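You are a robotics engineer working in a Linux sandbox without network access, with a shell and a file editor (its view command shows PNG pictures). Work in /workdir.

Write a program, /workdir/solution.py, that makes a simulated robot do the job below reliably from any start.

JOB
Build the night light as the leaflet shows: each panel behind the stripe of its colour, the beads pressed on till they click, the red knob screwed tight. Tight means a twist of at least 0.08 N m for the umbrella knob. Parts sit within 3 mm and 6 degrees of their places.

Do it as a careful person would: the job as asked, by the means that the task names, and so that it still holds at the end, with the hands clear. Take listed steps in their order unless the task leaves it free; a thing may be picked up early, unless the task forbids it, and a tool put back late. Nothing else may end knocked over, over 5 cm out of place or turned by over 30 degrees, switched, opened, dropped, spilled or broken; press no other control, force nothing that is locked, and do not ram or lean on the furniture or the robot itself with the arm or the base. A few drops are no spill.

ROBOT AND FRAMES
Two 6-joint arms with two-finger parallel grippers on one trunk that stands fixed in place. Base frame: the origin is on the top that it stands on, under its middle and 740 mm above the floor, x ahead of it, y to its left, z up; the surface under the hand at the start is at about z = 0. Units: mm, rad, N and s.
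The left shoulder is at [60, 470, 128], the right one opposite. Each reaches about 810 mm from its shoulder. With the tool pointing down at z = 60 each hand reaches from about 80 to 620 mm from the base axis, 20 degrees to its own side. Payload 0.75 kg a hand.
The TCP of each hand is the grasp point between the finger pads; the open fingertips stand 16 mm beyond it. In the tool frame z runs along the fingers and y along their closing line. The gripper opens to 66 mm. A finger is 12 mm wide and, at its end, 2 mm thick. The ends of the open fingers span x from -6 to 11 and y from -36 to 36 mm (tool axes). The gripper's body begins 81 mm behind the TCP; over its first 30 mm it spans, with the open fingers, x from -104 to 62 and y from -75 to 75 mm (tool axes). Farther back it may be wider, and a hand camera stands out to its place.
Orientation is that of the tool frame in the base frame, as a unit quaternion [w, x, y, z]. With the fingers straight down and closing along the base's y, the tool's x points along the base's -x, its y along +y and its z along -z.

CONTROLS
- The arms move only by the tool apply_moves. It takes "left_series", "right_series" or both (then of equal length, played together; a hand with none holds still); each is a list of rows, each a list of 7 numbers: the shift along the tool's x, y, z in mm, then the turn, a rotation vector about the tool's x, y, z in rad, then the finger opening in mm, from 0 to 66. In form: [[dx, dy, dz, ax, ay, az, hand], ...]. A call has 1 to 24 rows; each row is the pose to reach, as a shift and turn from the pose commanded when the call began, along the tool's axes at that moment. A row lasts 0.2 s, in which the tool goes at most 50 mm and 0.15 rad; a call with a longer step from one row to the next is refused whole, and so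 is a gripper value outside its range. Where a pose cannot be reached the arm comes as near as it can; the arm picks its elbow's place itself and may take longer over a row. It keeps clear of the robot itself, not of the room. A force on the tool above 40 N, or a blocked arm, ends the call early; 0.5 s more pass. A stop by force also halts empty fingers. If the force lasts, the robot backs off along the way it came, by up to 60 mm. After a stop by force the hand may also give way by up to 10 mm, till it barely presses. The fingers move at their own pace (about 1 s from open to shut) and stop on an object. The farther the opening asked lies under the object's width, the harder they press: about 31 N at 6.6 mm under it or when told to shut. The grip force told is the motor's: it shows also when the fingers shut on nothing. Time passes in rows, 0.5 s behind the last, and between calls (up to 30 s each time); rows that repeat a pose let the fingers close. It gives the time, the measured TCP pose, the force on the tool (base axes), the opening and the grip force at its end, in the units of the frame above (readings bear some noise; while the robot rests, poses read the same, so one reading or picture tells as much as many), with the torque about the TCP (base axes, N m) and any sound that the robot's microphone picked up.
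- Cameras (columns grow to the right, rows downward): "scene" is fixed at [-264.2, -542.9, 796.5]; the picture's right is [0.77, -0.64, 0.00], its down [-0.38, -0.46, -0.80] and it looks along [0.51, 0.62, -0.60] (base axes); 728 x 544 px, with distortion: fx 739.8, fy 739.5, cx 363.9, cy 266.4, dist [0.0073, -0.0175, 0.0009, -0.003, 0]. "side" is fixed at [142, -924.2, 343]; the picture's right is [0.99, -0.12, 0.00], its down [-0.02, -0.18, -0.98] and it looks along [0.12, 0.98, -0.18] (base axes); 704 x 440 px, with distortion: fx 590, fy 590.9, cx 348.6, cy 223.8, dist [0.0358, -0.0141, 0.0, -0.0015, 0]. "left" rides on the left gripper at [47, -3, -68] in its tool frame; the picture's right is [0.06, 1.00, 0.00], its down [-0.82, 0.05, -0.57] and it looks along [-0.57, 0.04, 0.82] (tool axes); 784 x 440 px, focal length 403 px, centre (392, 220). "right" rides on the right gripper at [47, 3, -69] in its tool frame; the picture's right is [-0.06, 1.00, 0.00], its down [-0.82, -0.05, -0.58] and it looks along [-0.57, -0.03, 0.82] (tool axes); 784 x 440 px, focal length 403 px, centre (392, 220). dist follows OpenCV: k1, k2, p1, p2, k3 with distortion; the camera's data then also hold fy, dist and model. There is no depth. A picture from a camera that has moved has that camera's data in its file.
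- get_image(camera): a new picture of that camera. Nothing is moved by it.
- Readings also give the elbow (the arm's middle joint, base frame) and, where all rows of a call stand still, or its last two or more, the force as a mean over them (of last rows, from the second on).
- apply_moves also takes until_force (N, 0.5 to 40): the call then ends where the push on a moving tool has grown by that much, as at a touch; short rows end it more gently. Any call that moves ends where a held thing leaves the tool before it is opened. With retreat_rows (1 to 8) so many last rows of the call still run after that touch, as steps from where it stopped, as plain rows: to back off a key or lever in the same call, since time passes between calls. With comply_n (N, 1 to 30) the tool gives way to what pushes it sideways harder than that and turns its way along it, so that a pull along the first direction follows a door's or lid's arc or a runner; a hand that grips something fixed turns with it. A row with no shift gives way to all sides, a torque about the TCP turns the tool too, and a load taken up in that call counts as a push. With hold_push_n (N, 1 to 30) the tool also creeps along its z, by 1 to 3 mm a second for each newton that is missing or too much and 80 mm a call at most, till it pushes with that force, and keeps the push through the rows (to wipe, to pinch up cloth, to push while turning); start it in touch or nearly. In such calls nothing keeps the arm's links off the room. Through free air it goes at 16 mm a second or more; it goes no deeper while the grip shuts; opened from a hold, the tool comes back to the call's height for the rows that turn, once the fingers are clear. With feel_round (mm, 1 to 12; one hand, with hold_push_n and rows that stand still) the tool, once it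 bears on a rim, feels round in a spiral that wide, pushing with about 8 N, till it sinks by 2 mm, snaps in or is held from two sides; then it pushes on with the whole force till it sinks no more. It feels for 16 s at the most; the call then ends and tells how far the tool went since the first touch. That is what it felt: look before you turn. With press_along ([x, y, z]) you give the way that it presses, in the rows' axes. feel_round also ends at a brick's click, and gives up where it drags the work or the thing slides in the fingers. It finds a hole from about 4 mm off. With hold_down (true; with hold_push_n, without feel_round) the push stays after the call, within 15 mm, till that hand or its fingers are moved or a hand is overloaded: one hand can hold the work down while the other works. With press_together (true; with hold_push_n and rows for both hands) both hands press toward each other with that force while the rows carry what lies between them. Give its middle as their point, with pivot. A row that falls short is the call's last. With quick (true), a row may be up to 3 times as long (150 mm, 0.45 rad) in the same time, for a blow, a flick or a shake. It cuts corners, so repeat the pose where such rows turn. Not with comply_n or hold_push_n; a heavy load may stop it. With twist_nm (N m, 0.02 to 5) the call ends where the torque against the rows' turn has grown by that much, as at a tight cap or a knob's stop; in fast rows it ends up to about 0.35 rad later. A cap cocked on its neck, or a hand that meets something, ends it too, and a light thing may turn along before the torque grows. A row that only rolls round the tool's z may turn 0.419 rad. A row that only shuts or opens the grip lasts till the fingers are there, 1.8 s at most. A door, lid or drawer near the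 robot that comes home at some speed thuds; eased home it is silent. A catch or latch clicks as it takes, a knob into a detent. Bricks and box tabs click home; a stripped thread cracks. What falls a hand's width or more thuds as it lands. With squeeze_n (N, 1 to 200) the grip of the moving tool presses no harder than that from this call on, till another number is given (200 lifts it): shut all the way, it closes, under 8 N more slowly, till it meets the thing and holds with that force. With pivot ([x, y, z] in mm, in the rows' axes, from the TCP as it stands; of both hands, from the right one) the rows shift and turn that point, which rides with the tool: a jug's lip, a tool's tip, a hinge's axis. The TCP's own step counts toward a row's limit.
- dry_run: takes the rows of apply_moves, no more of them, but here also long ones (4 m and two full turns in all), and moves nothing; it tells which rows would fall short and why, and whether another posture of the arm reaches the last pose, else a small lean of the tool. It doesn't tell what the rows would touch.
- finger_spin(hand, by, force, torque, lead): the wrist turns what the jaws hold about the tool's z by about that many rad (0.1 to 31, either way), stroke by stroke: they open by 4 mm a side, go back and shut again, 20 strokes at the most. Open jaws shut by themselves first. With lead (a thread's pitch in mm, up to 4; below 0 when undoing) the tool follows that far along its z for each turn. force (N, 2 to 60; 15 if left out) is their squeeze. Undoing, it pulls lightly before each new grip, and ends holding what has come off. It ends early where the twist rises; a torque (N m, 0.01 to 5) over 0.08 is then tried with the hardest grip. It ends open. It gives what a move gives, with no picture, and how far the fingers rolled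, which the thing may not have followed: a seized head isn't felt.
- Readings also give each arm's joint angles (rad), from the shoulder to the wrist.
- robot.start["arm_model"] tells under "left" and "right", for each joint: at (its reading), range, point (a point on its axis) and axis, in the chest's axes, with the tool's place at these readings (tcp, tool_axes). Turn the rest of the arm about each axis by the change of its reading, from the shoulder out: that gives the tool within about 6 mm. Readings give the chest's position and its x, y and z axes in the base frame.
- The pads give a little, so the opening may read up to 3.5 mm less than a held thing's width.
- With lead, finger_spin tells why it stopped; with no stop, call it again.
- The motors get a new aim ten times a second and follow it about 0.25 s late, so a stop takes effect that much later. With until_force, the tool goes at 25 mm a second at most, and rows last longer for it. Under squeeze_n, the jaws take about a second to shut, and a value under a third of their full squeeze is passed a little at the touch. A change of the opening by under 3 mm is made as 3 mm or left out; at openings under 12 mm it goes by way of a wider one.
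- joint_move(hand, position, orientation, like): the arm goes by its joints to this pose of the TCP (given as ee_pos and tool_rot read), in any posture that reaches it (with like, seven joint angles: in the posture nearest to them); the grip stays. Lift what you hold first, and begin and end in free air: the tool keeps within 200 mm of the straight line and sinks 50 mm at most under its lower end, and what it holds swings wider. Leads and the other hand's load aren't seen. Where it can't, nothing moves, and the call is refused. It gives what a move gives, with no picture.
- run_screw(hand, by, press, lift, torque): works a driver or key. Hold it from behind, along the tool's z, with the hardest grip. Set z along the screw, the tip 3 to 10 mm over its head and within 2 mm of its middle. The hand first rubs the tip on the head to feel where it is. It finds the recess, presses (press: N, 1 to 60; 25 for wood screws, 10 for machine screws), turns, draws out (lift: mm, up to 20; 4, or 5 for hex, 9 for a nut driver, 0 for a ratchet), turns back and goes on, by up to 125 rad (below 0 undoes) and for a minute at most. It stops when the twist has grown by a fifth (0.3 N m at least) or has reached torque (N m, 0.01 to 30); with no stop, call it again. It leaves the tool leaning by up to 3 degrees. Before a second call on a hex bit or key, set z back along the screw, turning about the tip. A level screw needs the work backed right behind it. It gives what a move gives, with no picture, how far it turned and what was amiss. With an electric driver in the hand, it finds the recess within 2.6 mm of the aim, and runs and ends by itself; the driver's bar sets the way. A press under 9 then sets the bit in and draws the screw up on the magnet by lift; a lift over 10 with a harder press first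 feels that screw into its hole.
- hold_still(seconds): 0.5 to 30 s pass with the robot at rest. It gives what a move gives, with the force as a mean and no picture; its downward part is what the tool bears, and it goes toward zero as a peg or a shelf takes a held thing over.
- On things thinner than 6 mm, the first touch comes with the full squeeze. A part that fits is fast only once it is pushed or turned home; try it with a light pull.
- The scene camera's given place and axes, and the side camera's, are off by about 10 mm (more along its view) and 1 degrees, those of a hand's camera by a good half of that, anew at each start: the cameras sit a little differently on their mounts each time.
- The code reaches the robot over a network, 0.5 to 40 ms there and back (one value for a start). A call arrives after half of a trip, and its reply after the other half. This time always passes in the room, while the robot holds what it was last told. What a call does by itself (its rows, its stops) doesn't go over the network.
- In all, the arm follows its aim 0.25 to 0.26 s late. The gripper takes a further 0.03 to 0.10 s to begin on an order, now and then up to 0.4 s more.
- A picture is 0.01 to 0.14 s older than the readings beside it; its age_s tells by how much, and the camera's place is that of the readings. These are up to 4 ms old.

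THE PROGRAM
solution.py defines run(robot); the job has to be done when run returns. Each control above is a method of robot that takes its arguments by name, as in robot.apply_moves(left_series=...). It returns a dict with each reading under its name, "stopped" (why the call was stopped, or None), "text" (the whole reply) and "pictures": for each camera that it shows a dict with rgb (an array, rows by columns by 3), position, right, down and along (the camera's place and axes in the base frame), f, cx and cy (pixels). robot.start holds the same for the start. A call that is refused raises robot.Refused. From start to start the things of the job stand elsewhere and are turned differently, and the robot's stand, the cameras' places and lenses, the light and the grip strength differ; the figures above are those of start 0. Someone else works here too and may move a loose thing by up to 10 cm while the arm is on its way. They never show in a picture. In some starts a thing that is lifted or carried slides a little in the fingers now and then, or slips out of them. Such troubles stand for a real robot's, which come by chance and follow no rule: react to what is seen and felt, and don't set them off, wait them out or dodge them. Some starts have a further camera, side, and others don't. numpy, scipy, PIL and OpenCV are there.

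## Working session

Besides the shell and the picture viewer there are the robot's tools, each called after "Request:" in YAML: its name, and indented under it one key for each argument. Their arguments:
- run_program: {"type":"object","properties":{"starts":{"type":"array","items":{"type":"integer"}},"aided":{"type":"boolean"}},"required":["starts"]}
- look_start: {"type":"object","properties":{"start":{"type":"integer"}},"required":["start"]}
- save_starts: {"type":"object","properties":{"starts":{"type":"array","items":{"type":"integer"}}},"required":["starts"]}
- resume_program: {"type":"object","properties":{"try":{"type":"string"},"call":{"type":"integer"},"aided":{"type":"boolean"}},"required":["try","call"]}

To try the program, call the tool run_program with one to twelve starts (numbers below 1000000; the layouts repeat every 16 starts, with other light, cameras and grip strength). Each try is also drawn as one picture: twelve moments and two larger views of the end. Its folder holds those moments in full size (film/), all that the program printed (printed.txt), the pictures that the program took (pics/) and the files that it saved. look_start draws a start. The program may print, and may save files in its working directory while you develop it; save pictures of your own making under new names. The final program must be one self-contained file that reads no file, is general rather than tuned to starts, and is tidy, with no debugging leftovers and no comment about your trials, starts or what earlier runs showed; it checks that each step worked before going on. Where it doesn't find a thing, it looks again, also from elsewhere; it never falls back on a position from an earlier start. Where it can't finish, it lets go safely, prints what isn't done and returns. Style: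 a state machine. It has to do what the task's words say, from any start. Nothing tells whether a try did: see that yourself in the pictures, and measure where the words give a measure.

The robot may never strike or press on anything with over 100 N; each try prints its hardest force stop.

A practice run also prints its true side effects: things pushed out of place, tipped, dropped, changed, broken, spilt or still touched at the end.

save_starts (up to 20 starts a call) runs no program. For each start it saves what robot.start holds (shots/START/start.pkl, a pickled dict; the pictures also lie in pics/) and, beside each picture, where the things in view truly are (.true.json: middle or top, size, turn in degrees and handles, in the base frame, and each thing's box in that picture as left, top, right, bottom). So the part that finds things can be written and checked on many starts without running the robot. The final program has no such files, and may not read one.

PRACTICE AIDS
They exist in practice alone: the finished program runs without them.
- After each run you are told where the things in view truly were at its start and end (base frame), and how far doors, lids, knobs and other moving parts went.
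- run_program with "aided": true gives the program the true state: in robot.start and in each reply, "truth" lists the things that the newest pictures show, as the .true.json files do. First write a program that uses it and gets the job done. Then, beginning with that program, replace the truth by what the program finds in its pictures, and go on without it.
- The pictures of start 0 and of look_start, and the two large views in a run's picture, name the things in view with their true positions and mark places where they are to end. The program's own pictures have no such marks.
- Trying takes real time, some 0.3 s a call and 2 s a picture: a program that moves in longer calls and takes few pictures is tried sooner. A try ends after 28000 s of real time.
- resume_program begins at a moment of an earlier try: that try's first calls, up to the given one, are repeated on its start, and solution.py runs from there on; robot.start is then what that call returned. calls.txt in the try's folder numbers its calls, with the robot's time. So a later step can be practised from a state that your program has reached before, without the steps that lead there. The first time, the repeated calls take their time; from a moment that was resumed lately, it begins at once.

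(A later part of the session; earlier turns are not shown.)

View /workdir/v/a.png

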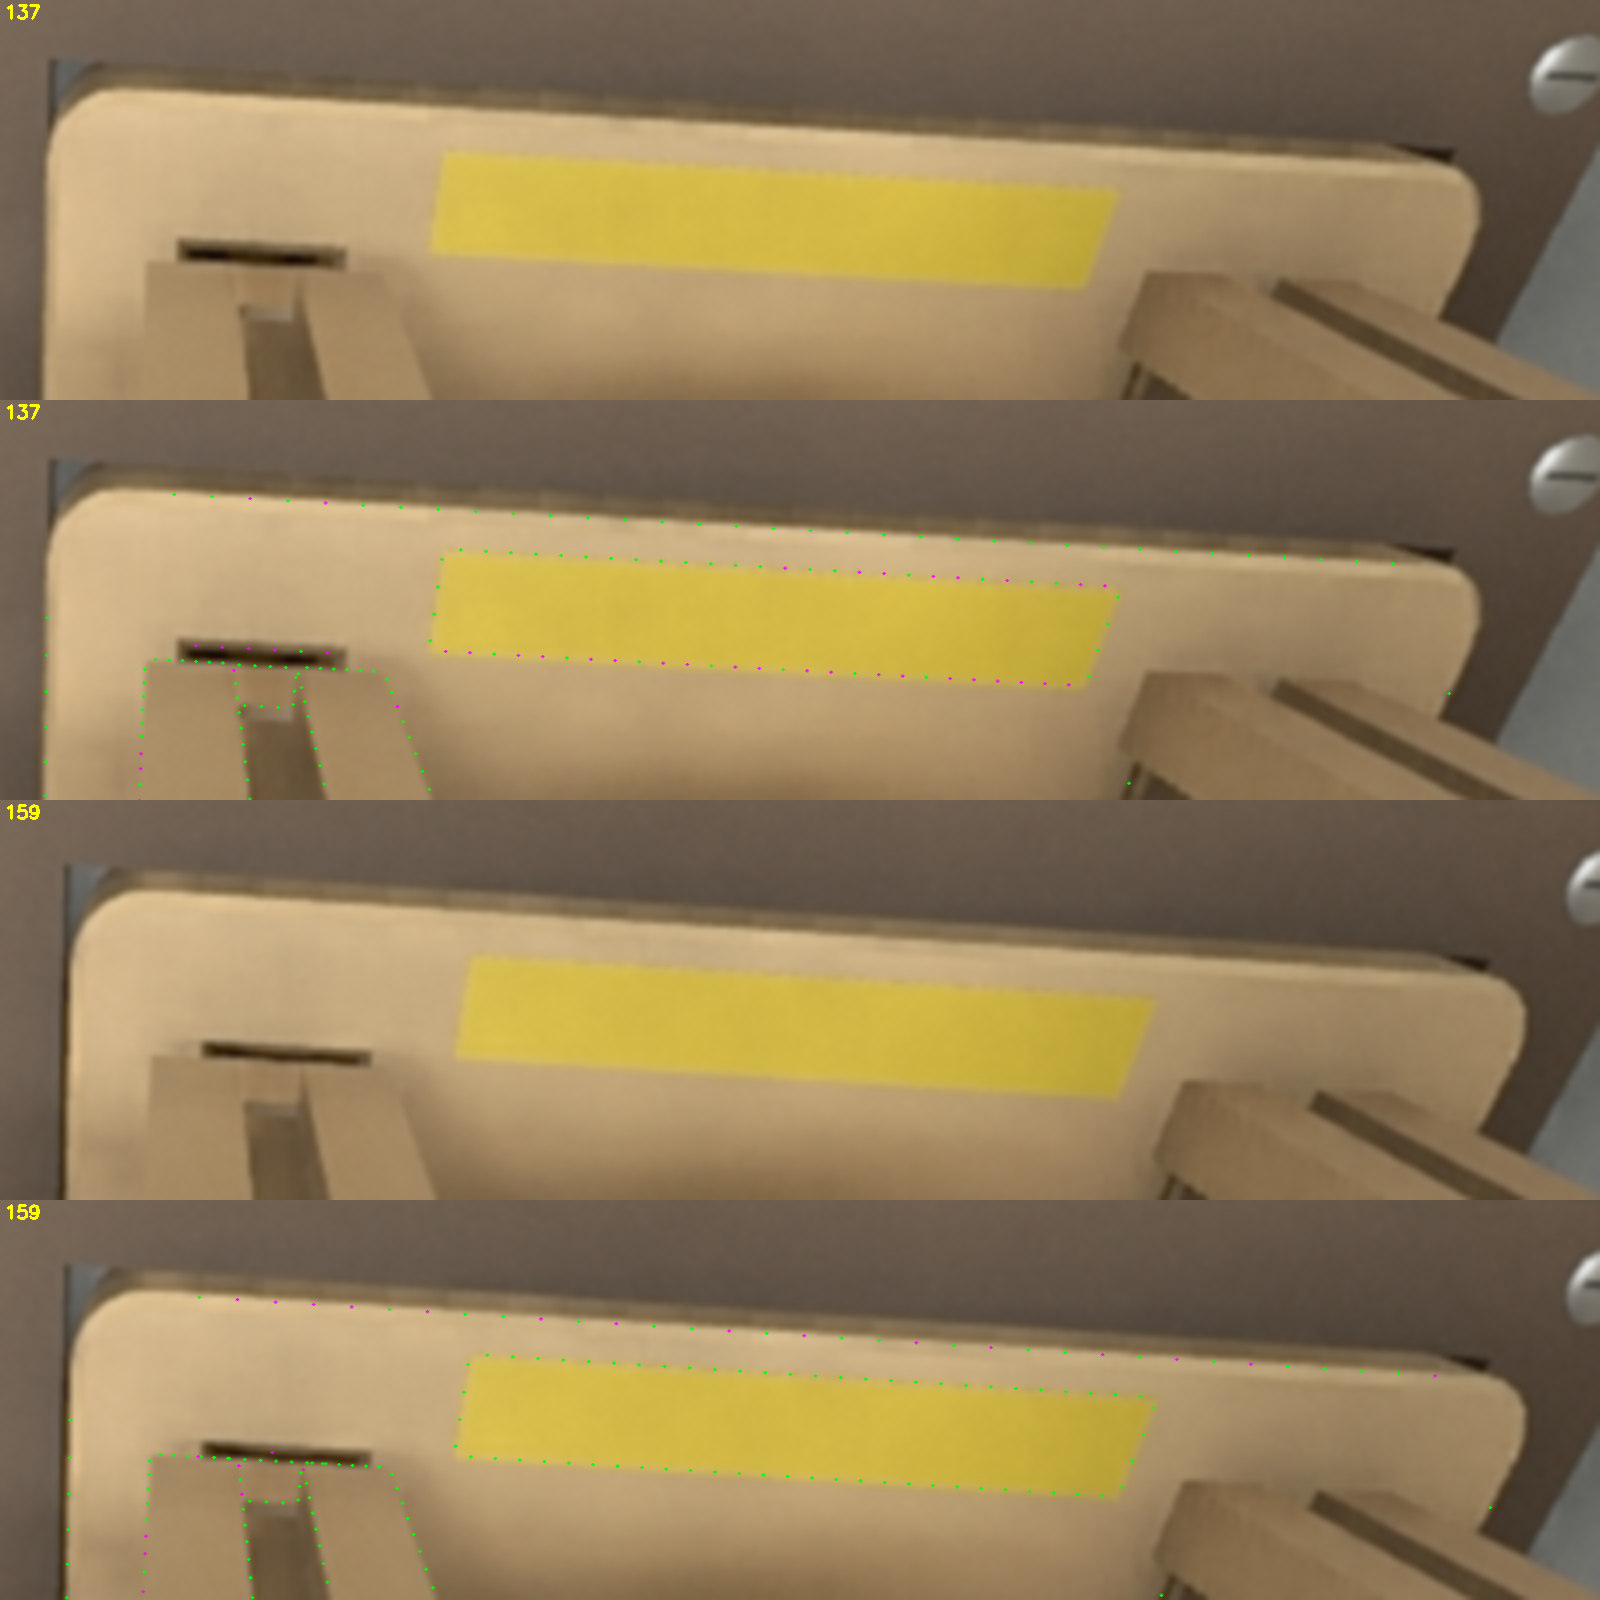

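```bash
cd /workdir && wc -l src/*.py dev/*.py && cat src/10_geometry.py src/20_shapes.py
```

```text
    93 src/10_geometry.py
   131 src/20_shapes.py
   164 src/25_parts.py
   188 src/30_vision.py
    55 src/35_colour.py
    65 src/37_finder.py
    58 src/40_arm.py
    57 src/45_calibration.py
   213 src/47_motion.py
    84 src/50_planning.py
    72 src/55_setup.py
   135 src/60_bench.py
   464 src/70_job.py
   114 dev/S.py
    13 dev/an1.py
    13 dev/an10.py
    24 dev/an2.py
    37 dev/an3.py
    54 dev/an4.py
    61 dev/an5.py
    22 dev/an6.py
    13 dev/an6b.py
    26 dev/an7.py
     6 dev/an8.py
    19 dev/an9.py
    15 dev/build.py
    30 dev/cal_dev.py
     5 dev/ed.py
    95 dev/eng0.py
    40 dev/exp1.py
    33 dev/exp2.py
    29 dev/exp2b.py
    11 dev/exp3.py
    35 dev/exp4.py
     4 dev/exp5.py
   100 dev/harness.py
    19 dev/k1.py
    12 dev/k2.py
    18 dev/k3.py
    34 dev/lib0.py
    12 dev/mont.py
    11 dev/rep.py
    11 dev/sheet.py
    10 dev/show.py
    26 dev/t1.py
    10 dev/t10.py
    25 dev/t11.py
    22 dev/t11b.py
     6 dev/t12.py
    20 dev/t13.py
    14 dev/t14.py
    19 dev/t15.py
     9 dev/t16.py
    13 dev/t17.py
     8 dev/t18.py
     6 dev/t19.py
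    37 dev/t2.py
    17 dev/t20.py
     8 dev/t21.py
    24 dev/t22.py
    14 dev/t23.py
    14 dev/t24.py
     9 dev/t25.py
     8 dev/t3.py
     5 dev/t4.py
     7 dev/t5.py
     6 dev/t6.py
    12 dev/t7.py
    18 dev/t8.py
    31 dev/t8b.py
     8 dev/t9.py
    42 dev/tour.py
    37 dev/tour2.py
     6 dev/tr.py
  3186 total
import collections
import contextlib
import copy
import dataclasses
import functools
import itertools
import re

import cv2
import numpy as np
from scipy.spatial import ConvexHull
from scipy.spatial.transform import Rotation

# ---------------------------------------------------------------- geometry

X, Y, Z = np.eye(3)
DEG = np.pi / 180
QUARTER = np.pi / 2


def rot(vector):
    return cv2.Rodrigues(np.asarray(vector, float))[0]


def pose(place=(0, 0, 0), turn=(0, 0, 0)):
    """A 4 x 4 pose from a place and a rotation vector or matrix."""
    result = np.eye(4)
    result[:3, :3] = turn if np.ndim(turn) == 2 else rot(turn)
    result[:3, 3] = place
    return result


def upright(place, yaw=0.0):
    return pose(place, Z * yaw)


def inv(frame):
    return pose(-frame[:3, :3].T @ frame[:3, 3], frame[:3, :3].T)


def carry(frame, points):
    return np.asarray(points, float) @ frame[:3, :3].T + frame[:3, 3]


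def twist(six):
    return pose(six[:3], six[3:])


def untwist(frame):
    return np.r_[frame[:3, 3], Rotation.from_matrix(frame[:3, :3]).as_rotvec()]


def adjoint(frame):
    """Turns a small twist along the frame's axes into one along the axes it is given in."""
    turn = frame[:3, :3]
    return np.block([[turn, np.cross(np.eye(3), frame[:3, 3]) @ turn], [0 * turn, turn]])


def shifted(frame, by):
    return pose(by) @ frame


def yaw_of(frame):
    return np.arctan2(frame[1, 0], frame[0, 0])


def lean_of(frame):
    return np.arccos(np.clip(frame[2, 2], -1, 1))


def wrap(angle, period=2 * np.pi):
    return (angle + period / 2) % period - period / 2


def norm(vector):
    return np.linalg.norm(vector, axis=-1)


def unit(vector):
    return vector / (norm(vector)[..., None] + 1e-12)


def grid(*axes):
    return np.stack(np.meshgrid(*axes, indexing='ij'), -1).reshape(-1, len(axes))


def span(reach, step):
    return np.arange(-round(reach / step), round(reach / step) + 1) * float(step)


def hand_pose(place, yaw=0.0, tilt=(0, 0, 0)):
    """Fingers down, camera looking toward yaw, then tilted about the base's axes."""
    return pose(place, rot(tilt) @ rot(Z * yaw) @ np.diag([-1.0, 1.0, -1.0]))


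# ------------------------------------------------------------------ shapes

def box(low, high):
    return grid(*zip(low, high))


def ring(radius, z, sides=32, centre=(0, 0), phase=0.0):
    angles = phase + np.arange(sides) * 2 * np.pi / sides
    return np.c_[centre[0] + radius * np.cos(angles), centre[1] + radius * np.sin(angles),
                 np.full(sides, float(z))]


def turned(*profile, sides=32, phase=0.0):
    """The corners of a turned body from (radius, height) pairs."""
    return np.vstack([ring(radius, z, sides, phase=phase) for radius, z in profile])


def rectangle(x0, y0, x1, y1, z):
    return np.array([(x0, y0, z), (x1, y0, z), (x1, y1, z), (x0, y1, z)], float)


def four_times(corners):
    return [carry(upright((0, 0, 0), k * QUARTER), corners) for k in range(4)]


class Shape:
    """A rigid thing: convex solids that hide what is behind them, and edges to look for.

    An edge sample is a row of: place, direction, the normals of its two faces, the way out
    of the thing, the colour change on going in, and its kind.
    """

    SMOOTH, CREASE, MARK = range(3)

    def __init__(self, tone=(0, 0, 0)):
        self.tone = tone
        self.hulls, self.solids, self.corners = [], [], np.zeros((0, 3))
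        self.edges = np.zeros((0, 19))

    def line(self, start, end, faces, out, tone, kind, step=None):
        start, end = np.asarray(start, float), np.asarray(end, float)
        length = norm(end - start)
        trim = min(0.7 + length / 80, length / 2)
        count = int((length - 2 * trim) / (step or 0.35 * np.sqrt(length))) + 1
        stops = np.linspace(trim, length - trim, count) if count > 1 else np.array([length / 2])
        way = (end - start) / length
        rest = np.r_[way, faces[0], faces[1], out, unit(np.asarray(tone, float)), kind]
        rows = np.c_[start + stops[:, None] * way, np.tile(rest, (count, 1))]
        self.edges = np.vstack([self.edges, rows])
        return self

    def mark(self, corners, tone, step=None):
        """The outline, anticlockwise, of a patch or hole in a face that looks up."""
        for start, end in zip(corners, np.roll(corners, -1, 0)):
            self.line(start, end, (Z, Z), unit(np.cross(end - start, Z)), tone, self.MARK, step)
        return self

    def band(self, corners, tone):
        """A line, anticlockwise, round an upright wall; tone is the colour change on going up."""
        for start, end in zip(corners, np.roll(corners, -1, 0)):
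            out = unit(np.cross(end - start, Z))
            self.line(start, end, (out, out), -Z, tone, self.MARK)
        return self

    def solid(self, corners, edges=True, tone=None, crease=50 * DEG):
        hull = ConvexHull(corners)
        planes = hull.equations
        self.hulls.append(planes[np.unique(planes.round(5), axis=0, return_index=True)[1]])
        self.solids.append(corners[hull.vertices])
        self.corners = np.vstack(self.solids)
        for face, (tips, others) in enumerate(zip(hull.simplices, hull.neighbors)):
            for k, other in enumerate(others):
                one, two = planes[face, :3], planes[other, :3]
                if edges and other > face and one @ two < 0.99999:
                    kind = self.CREASE if one @ two < np.cos(crease) else self.SMOOTH
                    self.line(*corners[np.delete(tips, k)], (one, two), unit(one + two),
                              self.tone if tone is None else tone, kind)
        return self

    def done(self):
        """Drop the edges along which two solids join."""
        touching = sum(depth_in(hull, self.edges[:, :3]) > -0.05 for hull in self.hulls)
        self.edges = self.edges[touching < 2]
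        return self

    def hides(self, eye, points, grown=0.0):
        """Which of the points lie behind the shape as seen from eye (all in its frame)."""
        hidden = np.zeros(len(points), bool)
        rays = points - eye
        short = 1 - 0.4 / norm(rays)
        for hull in self.hulls:
            rate = rays @ hull[:, :3].T
            rate[np.abs(rate) < 1e-9] = 1e-9
            cut = (grown - hull[:, :3] @ eye - hull[:, 3]) / rate
            enter = np.where(rate < 0, cut, 0).max(1)
            leave = np.where(rate > 0, cut, 1).min(1)
            hidden |= enter < np.minimum(leave, short)
        return hidden

    def skin(self):
        """Points all over its surface."""
        low, high = self.corners.min(0) - 3, self.corners.max(0) + 4
        points, found = grid(*map(np.arange, low, high, [5] * 3)), [self.corners]
        for hull in self.hulls:
            heights = points @ hull[:, :3].T + hull[:, 3]
            near = np.abs(heights.max(1)) < 3
            found.append(points[near] - hull[heights[near].argmax(1), :3] * heights[near].max(1)[:, None])
        points = np.vstack(found)
        return points[np.max([depth_in(hull, points) for hull in self.hulls], 0) > -0.2]


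def depth_in(hull, points):
    return -(points @ hull[:, :3].T + hull[:, 3]).max(1)


Body = collections.namedtuple('Body', 'shape pose')


def joined(bodies):
    """Several bodies as one shape."""
    whole = Shape()
    for shape, frame in bodies:
        rows = shape.edges.copy()
        rows[:, :15] = (rows[:, :15].reshape(-1, 3) @ frame[:3, :3].T).reshape(-1, 15)
        rows[:, :3] += frame[:3, 3]
        whole.edges = np.vstack([whole.edges, rows])
        whole.hulls += [hull @ inv(frame) for hull in shape.hulls]
    return whole
```

```bash
cd /workdir && cat src/25_parts.py src/30_vision.py
```

```text
# ------------------------------------------------------------------- parts

WOOD = np.array([220, 175, 120.0])
DARKER, LIGHTER = (-1, -1, -1), (1, 1, 1)
STRIPES = {'blue': (60, 100, 200), 'green': (80, 165, 70), 'yellow': (228, 200, 60), 'pink': (235, 150, 185)}
PLATE_TOP, POCKET_DEPTH = 18.0, 12.0
CORNER = 42.0
POST_TOP, PIN_TOP = 90.0, 107.0
ROOF_THICKNESS, BOSS_TOP, STUD_TOP, PITCH = 6.0, 21.0, 30.0, 1.0


def make_plate():
    """The base; its frame is on the top face, with x toward the blue stripe."""
    shape = Shape()
    for k, colour in enumerate(STRIPES.values()):
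        turn = upright((0, 0, 0), k * QUARTER)
        shape.line(*carry(turn, [(60, -52, 0), (60, 52, 0)]), (Z, Z), turn[:3, 0], LIGHTER, Shape.MARK, 3)
        shape.mark(carry(turn, rectangle(49.2, -28.05, 57.2, 28.05, 0.7)), np.log(colour / WOOD), 2)
        shape.mark(carry(turn, rectangle(35.6, 35.6, 48.4, 48.4, 0)), DARKER, 2)
    return shape.mark(ring(20.05, 0, 48), DARKER)


def make_post():
    """Its frame is on the shoulder above the tenon."""
    shape = Shape()
    for rib in four_times(np.vstack([box((2.43, 2.43, 0), (9.12, 9.12, 89.07)), rectangle(3.37, 3.37, 8.18, 8.18, POST_TOP)])):
        shape.solid(rib, crease=30 * DEG)
    shape.solid(box((-4.3, -4.3, 0), (4.3, 4.3, 89)))
    shape.solid(turned((3.05, 89), (3.05, 104), (1.4, PIN_TOP + 0.1), sides=20))
    return shape.solid(np.vstack([box((-6, -6, -11), (6, 6, 0)), rectangle(-5, -5, 5, 5, -12)])).done()


def make_panel():
    return Shape().solid(np.vstack([box((-36.45, -2.05, 3), (36.45, 2.05, 89)), rectangle(-33.45, -2.05, 33.45, 2.05, 0)]))


def make_light():
    shape = Shape().solid(turned((17, 0), (19, 2), (19, 26.4), (17, 28.4)))
    return shape.solid(turned((5.5, 28.4), (6.4, 33), (3, 41)), tone=(0.6, 0.4, -1)).done()


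def make_roof():
    shape = Shape().solid(np.vstack([ring(6.5, z, centre=corner) for corner in grid([-53.5, 53.5], [-53.5, 53.5])
                                     for z in (0, ROOF_THICKNESS)]))
    for corner in grid([-CORNER, CORNER], [-CORNER, CORNER]):
        shape.mark(ring(3.75, ROOF_THICKNESS, 16, corner), DARKER)
    shape.solid(turned((12, ROOF_THICKNESS), (12, BOSS_TOP - 1), (11, BOSS_TOP)))
    shape.solid(turned((2.9, BOSS_TOP), (2.9, 29), (1.8, STUD_TOP), sides=16), tone=(-1, 0, 1)).done()
    return shape.band(ring(12.05, ROOF_THICKNESS + 0.05), DARKER).band(ring(12, BOSS_TOP - 1.05), LIGHTER)


def make_bead():
    return Shape((-1, 0.5, 0.5)).solid(turned((7.95, 0), (7.95, 12.4), (7.6, 14), (4, 17)))


def make_knob():
    """Its frame has the corners of the umbrella on its axes."""
    canopy = turned((23.6, 8.7), (22.6, 17), (16.45, 24.3), (6.2, 28.4), sides=8)
    shape = Shape((1, -0.5, -0.5)).solid(canopy, crease=25 * DEG).solid(turned((10, 0), (10, 8.7)))
    return shape.solid(turned((1.6, 28.4), (1.6, 34.5), sides=12), tone=(0, 0, 0)).done()


PLATE = make_plate()


def block(half_x, half_y, low, high):
    return Shape().solid(box((-half_x, -half_y, low), (half_x, half_y, high)), False)


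JIG = block(73, 73, -18, -9).solid(box((-60, -60, -9), (60, 60, -0.7)), False)
POST_RACK, PANEL_RACK = block(26, 26, -16, -0.7), block(49, 22, -3, 9)
TRUNK = Shape().solid(turned((55, 0), (55, 110)), False).solid(turned((32, 110), (32, 600)), False)
ARM_FOOT = Shape().solid(turned((105, 0), (105, 14)), False).solid(turned((65, 14), (65, 170)), False)


@dataclasses.dataclass(eq=False)
class Kind:
    """A kind of part, and how it is found, held and fitted."""

    name: str
    shape: Shape
    signs: list             # points at which it shows a colour, or must not show it
    width: float            # between the fingers
    pinch: tuple            # where the pads take it
    entry: float            # how far above its seat it first meets it
    leeway: float = 0.8     # how far off to the side it may then be
    perch: float = 0.0      # how far above its seat it stays till it is pressed or screwed home
    level: float = 0.0      # the height of its seat over the base
    period: float = 0.0     # the turn after which it looks the same; 0 if it is round
    flats: tuple = ()       # the turns of the hand that put the pads on faces; any if empty
    tilt: float = 0.0       # how far the hand may lean in taking it
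    rest: float = 0.0       # the height of its frame where it waits
    rack: Shape = None      # the piece of rack that it waits in

    @property
    def radius(self):
        return norm(self.shape.corners[:, :2]).max()

    @property
    def top(self):
        return self.shape.corners[:, 2].max()


POST = Kind('post', make_post(),
            [(np.vstack([ring(6, 88, 4), ring(4, 70, 4), [(0, 0, 98)]]), 'timber', True),
             (np.vstack([ring(5, 20, 4), ring(5, 45, 4)]), 'timber', True),
             (np.vstack([ring(20, 100, 8), ring(6, 122, 3)]), 'wood', False)],
            width=18, pinch=(0, 0, 50), entry=12, period=QUARTER, flats=np.arange(4) * QUARTER,
            rest=16, rack=POST_RACK)
PANELS = [Kind(f'{colour} panel', make_panel(),
               [(grid(span(30, 15), [0], [68, 76, 84]), colour, True), (grid([-43, 43], [0], [84]), colour, False),
                (grid(span(30, 30), [0], [99]), colour, False)],
               width=4, pinch=(-16, 0, 70), entry=POST_TOP, period=np.pi, flats=(0, np.pi),
               rest=3, rack=PANEL_RACK) for colour in STRIPES]
LIGHT = Kind('light', make_light(), [(ring(2.5, 34, 4), 'flame', True), (ring(14, 27, 8), 'pale', True)],
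             width=38, pinch=(0, 0, 21), entry=POCKET_DEPTH, leeway=1.3, level=-POCKET_DEPTH, tilt=20 * DEG)
ROOF = Kind('roof', make_roof(),
            [(np.vstack(four_times(grid([53], [-53, -25, 0, 25], [6]))), 'wood', True), (ring(25, 6, 8), 'wood', True),
             (np.vstack(four_times(grid([70], [-45, 0, 45], [0]))), 'wood', False)],
            width=24, pinch=(0, 0, 15), entry=PIN_TOP - POST_TOP, leeway=1.2,
            level=POST_TOP, period=QUARTER, tilt=40 * DEG)
BEAD = Kind('bead', make_bead(), [(ring(4, 9, 6), 'teal', True), (ring(19, 9, 8), 'teal', False)],
            width=16, pinch=(0, 0, 12), entry=PIN_TOP - POST_TOP - ROOF_THICKNESS, leeway=1.1, perch=1.3,
            level=POST_TOP + ROOF_THICKNESS, tilt=40 * DEG)
KNOB = Kind('knob', make_knob(), [(ring(16, 18, 8), 'red', True), (ring(34, 18, 8), 'red', False)],
            width=43, pinch=(0, 0, 14), entry=STUD_TOP - BOSS_TOP, leeway=1.0, perch=5.6,
            level=POST_TOP + BOSS_TOP, period=np.pi / 4, flats=(np.arange(8) + 0.5) * np.pi / 4, tilt=30 * DEG)

OPEN = 66.0
PADS = pose((3.5, 0, 9))
TIPS = pose((3.7, 0, 14.75))
CAMERA_PLACE = np.array([47.0, -3.0, -69.0])


def make_finger(side):
    """One finger in the tool's frame, with the jaws shut."""
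    flip = np.array([1.0, side, 1.0])
    shape = Shape()
    shape.solid(flip * np.vstack([rectangle(-1.3, 0, 8.8, 1.7, 14.75), rectangle(-17.6, 4.4, 17.3, 21.5, -30)]), False)
    shape.solid(flip * np.vstack([rectangle(-17.6, 4.4, 17.3, 21.5, -30), rectangle(-26, 5, 20, 27, -37),
                                  rectangle(-31, 6, 29, 28, -49), rectangle(-27, 6, 30, 28, -81)]), False)
    for start, end, out in (((8.76, -0.07, 14.75), (-1.33, -0.07, 14.75), -Y),
                            ((8.58, 1.72, 14.75), (14.41, 14.98, -15), X + Y),
                            ((-1.33, -0.07, 14.75), (-17.57, 4.42, -30), -X - Y)):
        eye = unit(CAMERA_PLACE)
        shape.line(flip * start, flip * end, (eye, eye), unit(flip * out), DARKER, Shape.MARK, 1.5)
    return shape


FINGERS = {side: make_finger(side) for side in (-1, 1)}
PALM = np.vstack([grid(np.linspace(-104, 62, 30), span(75, 5), [-81]), grid(np.linspace(35, 70, 8), span(20, 5), [-55])])


def fingers_at(hand, gap):
    return [Body(shape, hand @ pose(Y * side * gap / 2)) for side, shape in FINGERS.items()]


def finger_outline(gap):
    shape = Shape()
    for finger, frame in fingers_at(np.eye(4), gap):
        shape.edges = np.vstack([shape.edges, finger.edges + np.r_[frame[:3, 3], np.zeros(16)]])
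    return shape


# ------------------------------------------------------------------ vision

def camera_pose(picture):
    axes = np.array([picture['right'], picture['down'], picture['along']], float).T
    u, _, v = np.linalg.svd(axes)
    return pose(picture['position'], u @ v)


class View:
    """A picture, where it was taken from, and the bodies of the hand that were in front."""

    def __init__(self, picture, camera=None, hand=None, blockers=()):
        self.image = cv2.GaussianBlur(np.asarray(picture['rgb'], np.float32), (0, 0), 0.6)
        self.size = np.array(self.image.shape[1::-1])
        self.focal = picture['f']
        self.centre = np.array([picture['cx'], picture['cy']]) - 0.5
        self.told = camera_pose(picture)
        self.camera = self.told if camera is None else camera
        self.hand, self.blockers = hand, list(blockers)
        self.usable = np.ones(self.image.shape[:2], bool)

    def seen_from(self, frame):
        """The same picture with its poses given in another frame."""
        view, back = copy.copy(self), inv(frame)
        view.camera, view.hand = back @ self.camera, back @ self.hand
        view.blockers = [Body(shape, back @ place) for shape, place in self.blockers]
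        return view

    def pixels(self, local):
        return local[..., :2] / np.maximum(local[..., 2:], 1e-3) * self.focal + self.centre

    def project(self, points):
        return self.pixels(carry(inv(self.camera), points))

    def on_level(self, pixels, z):
        """Where the rays through these pixels meet the level z."""
        flat = (np.asarray(pixels, float) - self.centre) / self.focal
        rays = np.concatenate([flat, np.ones_like(flat[..., :1])], -1) @ self.camera[:3, :3].T
        return self.camera[:3, 3] + rays * (z - self.camera[2, 3]) / rays[..., 2:]

    def inside(self, pixels, margin=3):
        return ((pixels > margin) & (pixels < self.size - 1 - margin)).all(-1)

    def sees(self, points, others=()):
        """Which points are in the picture and not behind the hand or the other bodies."""
        pixels = self.project(points)
        seen = self.inside(pixels)
        seen[seen] = self.usable[tuple(pixels[seen].round().astype(int).T[::-1])]
        for shape, frame in [*self.blockers, *others]:
            back = inv(frame)
            seen[seen] = ~shape.hides(carry(back, self.camera[:3, 3]), carry(back, points[seen]), 0.6)
        return seen

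    @staticmethod
    def sample(image, pixels, how=cv2.INTER_LINEAR):
        pixels = np.asarray(pixels, np.float32)
        return cv2.remap(image, pixels[..., 0], pixels[..., 1], how, borderMode=cv2.BORDER_REPLICATE)

    def colours(self):
        """Masks of the parts' colours, and as 'clear' of what the hand does not hide."""
        width, height = self.size
        flat = (grid(np.arange(2, height, 4), np.arange(2, width, 4))[:, ::-1] - self.centre) / self.focal
        clear = self.sees(carry(self.camera, np.c_[flat, np.ones(len(flat))] * 300))
        clear = cv2.resize(clear.reshape(height // 4, -1).astype(np.uint8), (width, height))
        return {name: (mask * clear).astype(np.uint8) * 255 for name, mask in {**colour_masks(self), 'clear': 1}.items()}


Edges = collections.namedtuple('Edges', 'points normals tones')
Fit = collections.namedtuple('Fit', 'pose share count information')


def visible_edges(view, shape, frame, others=()):
    """The edge samples that should show, with their normals in the picture, pointing in."""
    to_camera = inv(view.camera) @ frame
    eye = inv(to_camera)[:3, 3]
    rows = shape.edges
    sight = unit(eye - rows[:, :3])
    one, two = (sight * rows[:, 6:9]).sum(1), (sight * rows[:, 9:12]).sum(1)
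    outline = (one > 0) != (two > 0)
    wanted = outline | ((np.minimum(one, two) > 0.08) & (rows[:, 18] != Shape.SMOOTH))
    wanted &= norm(np.cross(sight, rows[:, 3:6])) > 0.15
    rows, outline = rows[wanted], outline[wanted]
    shown = view.sees(carry(frame, rows[:, :3]), others) & ~shape.hides(eye, rows[:, :3], -0.03)
    rows, outline = rows[shown], outline[shown]
    pixels = view.pixels(carry(to_camera, rows[:, :3]))
    along = unit(view.pixels(carry(to_camera, rows[:, :3] + 0.1 * rows[:, 3:6])) - pixels)
    outward = view.pixels(carry(to_camera, rows[:, :3] + 0.1 * rows[:, 12:15])) - pixels
    normals = along[:, ::-1] * [-1, 1]
    normals[(normals * outward).sum(1) > 0] *= -1
    toned = outline | (rows[:, 18] == Shape.MARK)
    return Edges(rows[:, :3], normals, rows[:, 15:18] * toned[:, None])


def contrast(outer, inner, tones):
    """How strong each edge is for its brightness; zero where the colour changes the wrong way."""
    change = np.log((np.maximum(inner, 0) + 20) / (np.maximum(outer, 0) + 20))
    return norm(change) * ((change * tones).sum(-1) >= 0.15 * norm(change) * norm(tones))


def match_edges(view, edges, to_camera, reach):
    """For each sample the place of the best edge within reach pixels, and whether one is."""
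    pixels = view.pixels(carry(to_camera, edges.points))
    steps = span(reach + 1.5, 0.5)
    line = pixels[:, None] + steps[:, None] * edges.normals[:, None]
    along = (edges.normals[:, ::-1] * [-1, 1])[:, None]
    colours = sum(view.sample(view.image, line + k * along, cv2.INTER_CUBIC) for k in (-1, 0, 1)) / 3
    strength = norm(colours[:, 4:] - colours[:, :-4])
    before, peak, after = strength[:, :-2], strength[:, 1:-1], strength[:, 2:]
    steps = steps[3:-3]
    clear = contrast(colours[:, 1:-5], colours[:, 5:-1], edges.tones[:, None])
    clear *= (peak >= after) & (peak > before) & (peak > 5) & (clear > 0.05)
    worth = np.sqrt(clear) * np.exp(-0.75 * (steps / reach) ** 2)
    best = np.arange(len(worth)), worth.argmax(1)
    bend = before[best] - 2 * peak[best] + after[best] - 1e-9
    offset = steps[best[1]] + 0.5 * np.clip(0.5 * (before[best] - after[best]) / bend, -1, 1)
    return pixels + offset[:, None] * edges.normals, worth[best] > 0


def misfit(view, to_camera, points, normals, targets):
    """The samples' distances from their edges, and how a twist of the thing changes them."""
    local = carry(to_camera, points)
    errors = ((targets - view.pixels(local)) * normals).sum(1)
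    slope = np.c_[normals, -(normals * local[:, :2]).sum(1) / local[:, 2]] * view.focal / local[:, 2:]
    slope = slope @ to_camera[:3, :3]
    return errors, np.c_[slope, np.cross(points, slope)]


def fit(views, shape, start, spread, others=(), reaches=(4, 2.5, 1.5, 1.5), about=None):
    """Move a shape from start till its edges lie on those of the pictures.

    spread says how far it may be off (mm, rad) along and about the axes of the frame about,
    which are its own unless given.
    """
    scale = (np.eye(6) if about is None else adjoint(inv(about) @ start)) / np.maximum(spread, 1e-4)[:, None]
    stiffness = scale.T @ scale
    frame = start
    for reach in reaches:
        found, count = [], 0
        for view in views:
            edges = visible_edges(view, shape, frame, others)
            count += len(edges.points)
            if len(edges.points):
                targets, hit = match_edges(view, edges, inv(view.camera) @ frame, reach)
                found.append((view, edges.points[hit], edges.normals[hit], targets[hit]))
        if not found:
            return Fit(start, 0.0, 0, stiffness)
        for _ in range(3):
            parts = [misfit(view, inv(view.camera) @ frame, *rest) for view, *rest in found]
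            errors, slopes = (np.concatenate(column) for column in zip(*parts))
            weights = 1.5 / (1 + (errors / max(0.7, reach / 2)) ** 2) ** 2
            information = slopes.T @ (slopes * weights[:, None]) + stiffness
            pull = slopes.T @ (weights * errors) - stiffness @ untwist(inv(start) @ frame)
            frame = frame @ twist(np.linalg.solve(information, pull))
    return Fit(frame, (np.abs(errors) < 0.8).sum() / count, count, information)


def search(views, shape, start, twists, blur, others=(), about=None):
    """Of the poses that the twists lead to, the one whose edges the pictures bear out best."""
    about = start if about is None else about
    turns = Rotation.from_rotvec(twists[:, 3:]).as_matrix()
    worth = np.zeros(len(twists))
    for view in views:
        edges = visible_edges(view, shape, start, others)
        some = slice(None, None, len(edges.points) // 250 + 1)
        points, normals, tones = (column[some] for column in edges)
        if not len(points):
            continue
        soft = np.log(cv2.GaussianBlur(view.image, (0, 0), blur) + 20)
        to_camera, points = inv(view.camera) @ about, carry(inv(about) @ start, points)
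        for first in range(0, len(twists), 2000):
            lot = slice(first, first + 2000)
            moved = points @ turns[lot].transpose(0, 2, 1) + twists[lot, None, :3]
            pixels = view.pixels(carry(to_camera, moved)).astype(np.float32)
            step = (normals * blur).astype(np.float32)
            change = view.sample(soft, pixels + step) - view.sample(soft, pixels - step)
            strength = np.sqrt(np.einsum('ijk,ijk->ij', change, change))
            strength *= (np.einsum('ijk,jk->ij', change, tones) >= 0.15 * strength * norm(tones)) & view.inside(pixels)
            worth[lot] += (strength / (strength + 0.25)).sum(1)
    worth -= 1e-4 * norm(twists)
    return about @ twist(twists[worth.argmax()]) @ inv(about) @ start


def twist_grid(**reaches):
    """Twists on a grid; x, y, z shift and rx, ry, rz turn, each given as (reach, step)."""
    return grid(*[span(*reaches.get(name, (0, 1))) for name in ('x', 'y', 'z', 'rx', 'ry', 'rz')])
```

```bash
cd /workdir && cat src/35_colour.py src/37_finder.py src/40_arm.py src/45_calibration.py
```

```text
# Each colour's hue and hue tolerance (degrees) and its range of saturation.
HUES = {'wood': (33, 11, 0.16, 0.68), 'yellow': (50, 12, 0.58, 1), 'green': (108, 32, 0.33, 1),
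        'teal': (174, 16, 0.4, 1), 'blue': (218, 20, 0.42, 1), 'pink': (335, 16, 0.2, 0.8),
        'red': (0, 10, 0.48, 1), 'timber': (31, 10, 0.33, 0.8), 'flame': (44, 12, 0.14, 0.6), 'pale': (0, 181, -1, 0.14)}


def colour_masks(view):
    """Which pixels have which colour, judged against the grey of the table."""
    some = view.image[::6, ::6].reshape(-1, 3)
    plain = some[(some.max(1) > 60) & (np.ptp(some, axis=1) < 0.25 * some.max(1))]
    grey = np.median(plain, 0) if len(plain) > 50 else np.full(3, 150.0)
    hue, saturation, value = cv2.split(cv2.cvtColor((view.image / grey).astype(np.float32), cv2.COLOR_RGB2HSV))
    masks = {name: (np.abs(wrap(hue - centre, 360)) < width) & (saturation > low) & (saturation <= high) & (value > 0.14)
             for name, (centre, width, low, high) in HUES.items()}
    masks['wood'] &= value > 0.55
    masks['timber'] &= value > 0.3
    masks['pale'] &= value > 0.85
    return masks


def mask_dark_fingers(view):
    """Before the camera's seat is known, the fingers are told by their colour."""
    dark = (view.image.max(2) < 55) & (np.ptp(view.image, axis=2) < 13)
    square = np.ones((9, 9), np.uint8)
    view.usable = cv2.dilate(cv2.morphologyEx(dark.astype(np.uint8), cv2.MORPH_OPEN, square), square) == 0
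    view.blockers = []
    return view


def spot_plate(view):
    """A rough pose of the base from the colours of its stripes."""
    masks = colour_masks(view)
    spots = {name: carry(upright((0, 0, 0), k * QUARTER), grid([53], span(24, 8), [0])) for k, name in enumerate(STRIPES)}
    spots['wood'] = np.vstack(four_times(grid([32], [-20, 0, 20], [0])))
    wood = np.argwhere(masks['wood'][::3, ::3])[:, ::-1] * 3
    places = np.unique((view.on_level(wood, PLATE_TOP) / 5).round(), axis=0) * 5
    places = places[norm(places - view.camera[:3, 3]) < 600]
    if not len(places):
        return np.eye(4)
    yaws = np.arange(48) * np.pi / 24
    worth = np.zeros((len(yaws), len(places)))
    for name, points in spots.items():
        mask = cv2.GaussianBlur(cv2.dilate(masks[name].astype(np.float32), np.ones((7, 7))), (0, 0), 2)
        for row, yaw in zip(worth, yaws):
            row += view.sample(mask, view.project(places[:, None] + points @ rot(Z * yaw).T)).mean(1) / len(spots)
    turn, place = np.unravel_index(worth.argmax(), worth.shape)
    return upright((*places[place, :2], PLATE_TOP), yaws[turn])


def sight_plate(view, guess, reach):
    """Fit the base in one picture whose camera pose is only roughly known."""
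    start = search([view], PLATE, guess, twist_grid(x=(reach, 1.5), y=(reach, 1.5)), 3)
    return fit([view], PLATE, start, np.r_[30, 30, 30, 0.1, 0.1, 0.1], reaches=(12, 8, 5, 3, 2, 1.5))


def vote(views, signs, places, yaw=0.0):
    """For each place, how well the pictures that show it agree with a kind's colours."""
    votes, voters = np.zeros(len(places)), np.full(len(places), 0.3)
    for view, first in itertools.product(views, range(0, len(places), 20000)):
        lot = slice(first, first + 20000)
        worth, shown = 1.0, True
        for points, colour, wanted in signs:
            pixels = view.project(places[lot, None] + points @ rot(Z * yaw).T)
            clear = view.sample(view.colours['clear'], pixels).mean(1)
            share = view.sample(view.colours[colour], pixels).mean(1) / (clear + 1)
            worth = worth * (share if wanted else 1 - share)
            shown = shown & (clear > 128) if wanted else shown
        votes[lot] += worth * shown
        voters[lot] += shown
    return votes / voters


def candidates(views, kind, places):
    """Rough poses at which the pictures show a kind's colours, the likeliest first."""
    places = np.c_[places, np.full(len(places), kind.rest)]
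    points, colour, _ = kind.signs[0]
    places = places[vote(views, [(ring(4, points[:, 2].mean(), 3), colour, True)], places) > 0.08]
    if not len(places):
        return
    yaws = np.arange(0, kind.period - 0.01, 10 * DEG) if kind.radius > 30 else [0.0]
    worth = np.array([vote(views, kind.signs, places, yaw) for yaw in yaws])
    while worth.max() > 0.22:
        turn, place = np.unravel_index(worth.argmax(), worth.shape)
        yield upright(places[place], yaws[turn]), worth.max()
        worth[:, norm(places - places[place]) < max(kind.radius, 15)] = 0


def nearest_views(views, shape, frame, count):
    """The pictures that show a thing best."""
    points = carry(frame, shape.corners[::len(shape.corners) // 20 + 1])
    worth = [view.sees(points).mean() ** 2 / norm(view.camera[:3, 3] - frame[:3, 3]) for view in views]
    return [views[k] for k in np.argsort(worth)[::-1][:count] if worth[k] > 0]


def locate(views, kind, guess, reach, others=(), known=False):
    """Fit a standing part that is within reach mm of the guess; its turn may be known or not."""
    views = nearest_views(views, kind.shape, guess, 6)
    if not views:
        return Fit(guess, 0.0, 0, np.zeros((6, 6)))
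    pixel = min(norm(view.camera[:3, 3] - guess[:3, 3]) / view.focal for view in views)
    large = kind.radius > 30
    turns = [0.0] if known or large or not kind.period else np.arange(0, kind.period - 0.01, 15 * DEG)
    twists = twist_grid(x=(reach, 1.2), y=(reach, 1.2), rz=((0.06 if known else 0.18) * large, 0.03))
    spread = np.r_[3, 3, 1, 0.006, 0.006, 0.15 * bool(kind.period)]
    fits = []
    for turn in turns:
        start = search(views, kind.shape, guess @ pose(turn=Z * turn), twists, max(1.0, 0.8 / pixel), others)
        fits.append(fit(views, kind.shape, start, spread, others, reaches=(5, 3, 2, 1.5, 1.5)))
    return max(fits, key=lambda found: found.share)


def locate_over(view, kind, seat, others):
    """Fit a part that should be in its seat, but may be stuck above it."""
    turn = 0.02 * bool(kind.period)
    seated = fit([view], kind.shape, seat, [1, 1, 0.8, 0.005, 0.005, turn], others, (8, 4, 2.5, 1.5))
    start = search([view], kind.shape, shifted(seat, Z * 7), twist_grid(x=(3, 1), y=(3, 1), z=(9, 1)), 1.5, others)
    free = fit([view], kind.shape, start, [2, 2, 2, 0.03, 0.03, 2 * turn], others, (5, 3, 2, 1.5))
    return free if free.share > seated.share + 0.1 else seated


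# --------------------------------------------------------------------- arm

JOINTS = [0, 1, 3, 4, 5, 6]


class Chain:
    """The six turning joints of an arm, as the robot describes them."""

    def __init__(self, model, chest):
        self.zero = np.array(model['at'])[JOINTS]
        self.limits = np.array(model['range'])[JOINTS].T
        self.points = carry(chest, np.array(model['point'])[JOINTS])
        self.axes = unit(np.array(model['axis'])[JOINTS]) @ chest[:3, :3].T
        u, _, v = np.linalg.svd(np.array(model['tool_axes']).T)
        self.tool = chest @ pose(model['tcp'], u @ v)

    def links(self, angles):
        """The tool's pose and each joint's point and axis."""
        frame, points, axes = np.eye(4), [], []
        for point, axis, angle in zip(self.points, self.axes, angles - self.zero):
            points.append(carry(frame, point))
            axes.append(frame[:3, :3] @ axis)
            turn = rot(axis * angle)
            frame = frame @ pose(point - turn @ point, turn)
        return frame @ self.tool, np.array(points), np.array(axes)

    def forward(self, angles):
        return self.links(angles)[0]

    def solve(self, goal, angles):
        """The joint angles for goal, starting from angles; None if there are none nearby."""
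        for _ in range(30):
            frame, points, axes = self.links(angles)
            turn = untwist(goal @ inv(frame))[3:]
            error = np.r_[goal[:3, 3] - frame[:3, 3], turn * 200]
            if norm(error) < 0.003:
                return angles
            slopes = np.c_[np.cross(axes, frame[:3, 3] - points), axes * 200].T
            step = np.linalg.solve(slopes.T @ slopes + np.eye(6), slopes.T @ error)
            angles = angles + step * min(1, 0.4 / np.abs(step).max())
        return None

    def torques(self, angles, force):
        """The torque at each joint (N m) that makes the tool push with a force."""
        frame, points, axes = self.links(angles)
        return np.cross(axes, frame[:3, 3] - points) @ force / 1000

    def weight(self, angles):
        """Roughly the torque of the arm's own weight at each joint (N m)."""
        frame, points, axes = self.links(angles)
        ends = [points[1], points[2], points[4], frame[:3, 3]]
        torque = np.zeros(6)
        for k, count in enumerate((2, 4, 6)):
            levers = ((ends[k] + ends[k + 1]) / 2 - points[:count]) / 1000
            torque[:count] += (axes[:count] * np.cross(levers, -8.6 * Z)).sum(1)
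        return torque


class Calibration:
    """What the motors' readings miss: joint offsets, the camera's seat, the table's slope."""

    SPREAD = np.r_[[0.03] * 6, [7.0] * 3, [0.015] * 3, 4.0, 0.012, 0.012, 30.0, 30.0, 0.2]

    def __init__(self, chain, mount):
        self.chain, self.told_mount = chain, mount
        self.fingers = np.eye(4)
        self.take(np.zeros(15))

    def take(self, values):
        self.offsets = values[:6].copy()
        self.mount = self.told_mount @ twist(values[6:12])
        self.world = pose(Z * values[12], (values[13], values[14], 0))

    def hand(self, angles):
        return self.world @ self.chain.forward(angles + self.offsets) @ self.fingers

    def camera(self, angles):
        return self.world @ self.chain.forward(angles + self.offsets) @ self.mount

    def angles(self, hand, near):
        angles = self.chain.solve(inv(self.world) @ hand @ inv(self.fingers), near + self.offsets)
        return None if angles is None else angles - self.offsets

    def solve(self, sightings, plate):
        """Fit everything to sightings of the plate: (joint angles, its Fit in the camera).

        Returns the plate's pose and each sighting's misfit in standard deviations.
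        """
        scales = []
        for _, seen in sightings:
            to_camera = adjoint(seen.pose)
            doubt = to_camera @ np.linalg.inv(seen.information) @ to_camera.T
            doubt += np.diag([0.15] * 3 + [0.0004] * 3) ** 2
            scales.append(np.linalg.cholesky(np.linalg.inv(doubt)).T)

        def plate_at(values):
            return upright((*(plate[:2, 3] + values[15:17]), PLATE_TOP), yaw_of(plate) + values[17])

        def errors(scaled):
            values = scaled * self.SPREAD
            self.take(values)
            back = inv(plate_at(values))
            rows = [scale @ untwist(seen.pose @ back @ self.camera(angles))
                    for (angles, seen), scale in zip(sightings, scales)]
            return np.r_[np.concatenate(rows), scaled]

        scaled = np.zeros(len(self.SPREAD))
        for _ in range(4):
            now = errors(scaled)
            slopes = np.array([(errors(scaled + step) - now) / 0.01 for step in np.eye(len(scaled)) * 0.01])
            scaled -= np.linalg.lstsq(slopes.T, now, rcond=None)[0]
        misfits = errors(scaled)[:-len(scaled)].reshape(-1, 6)
        return plate_at(scaled * self.SPREAD), np.sqrt((misfits ** 2).mean(1))
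```

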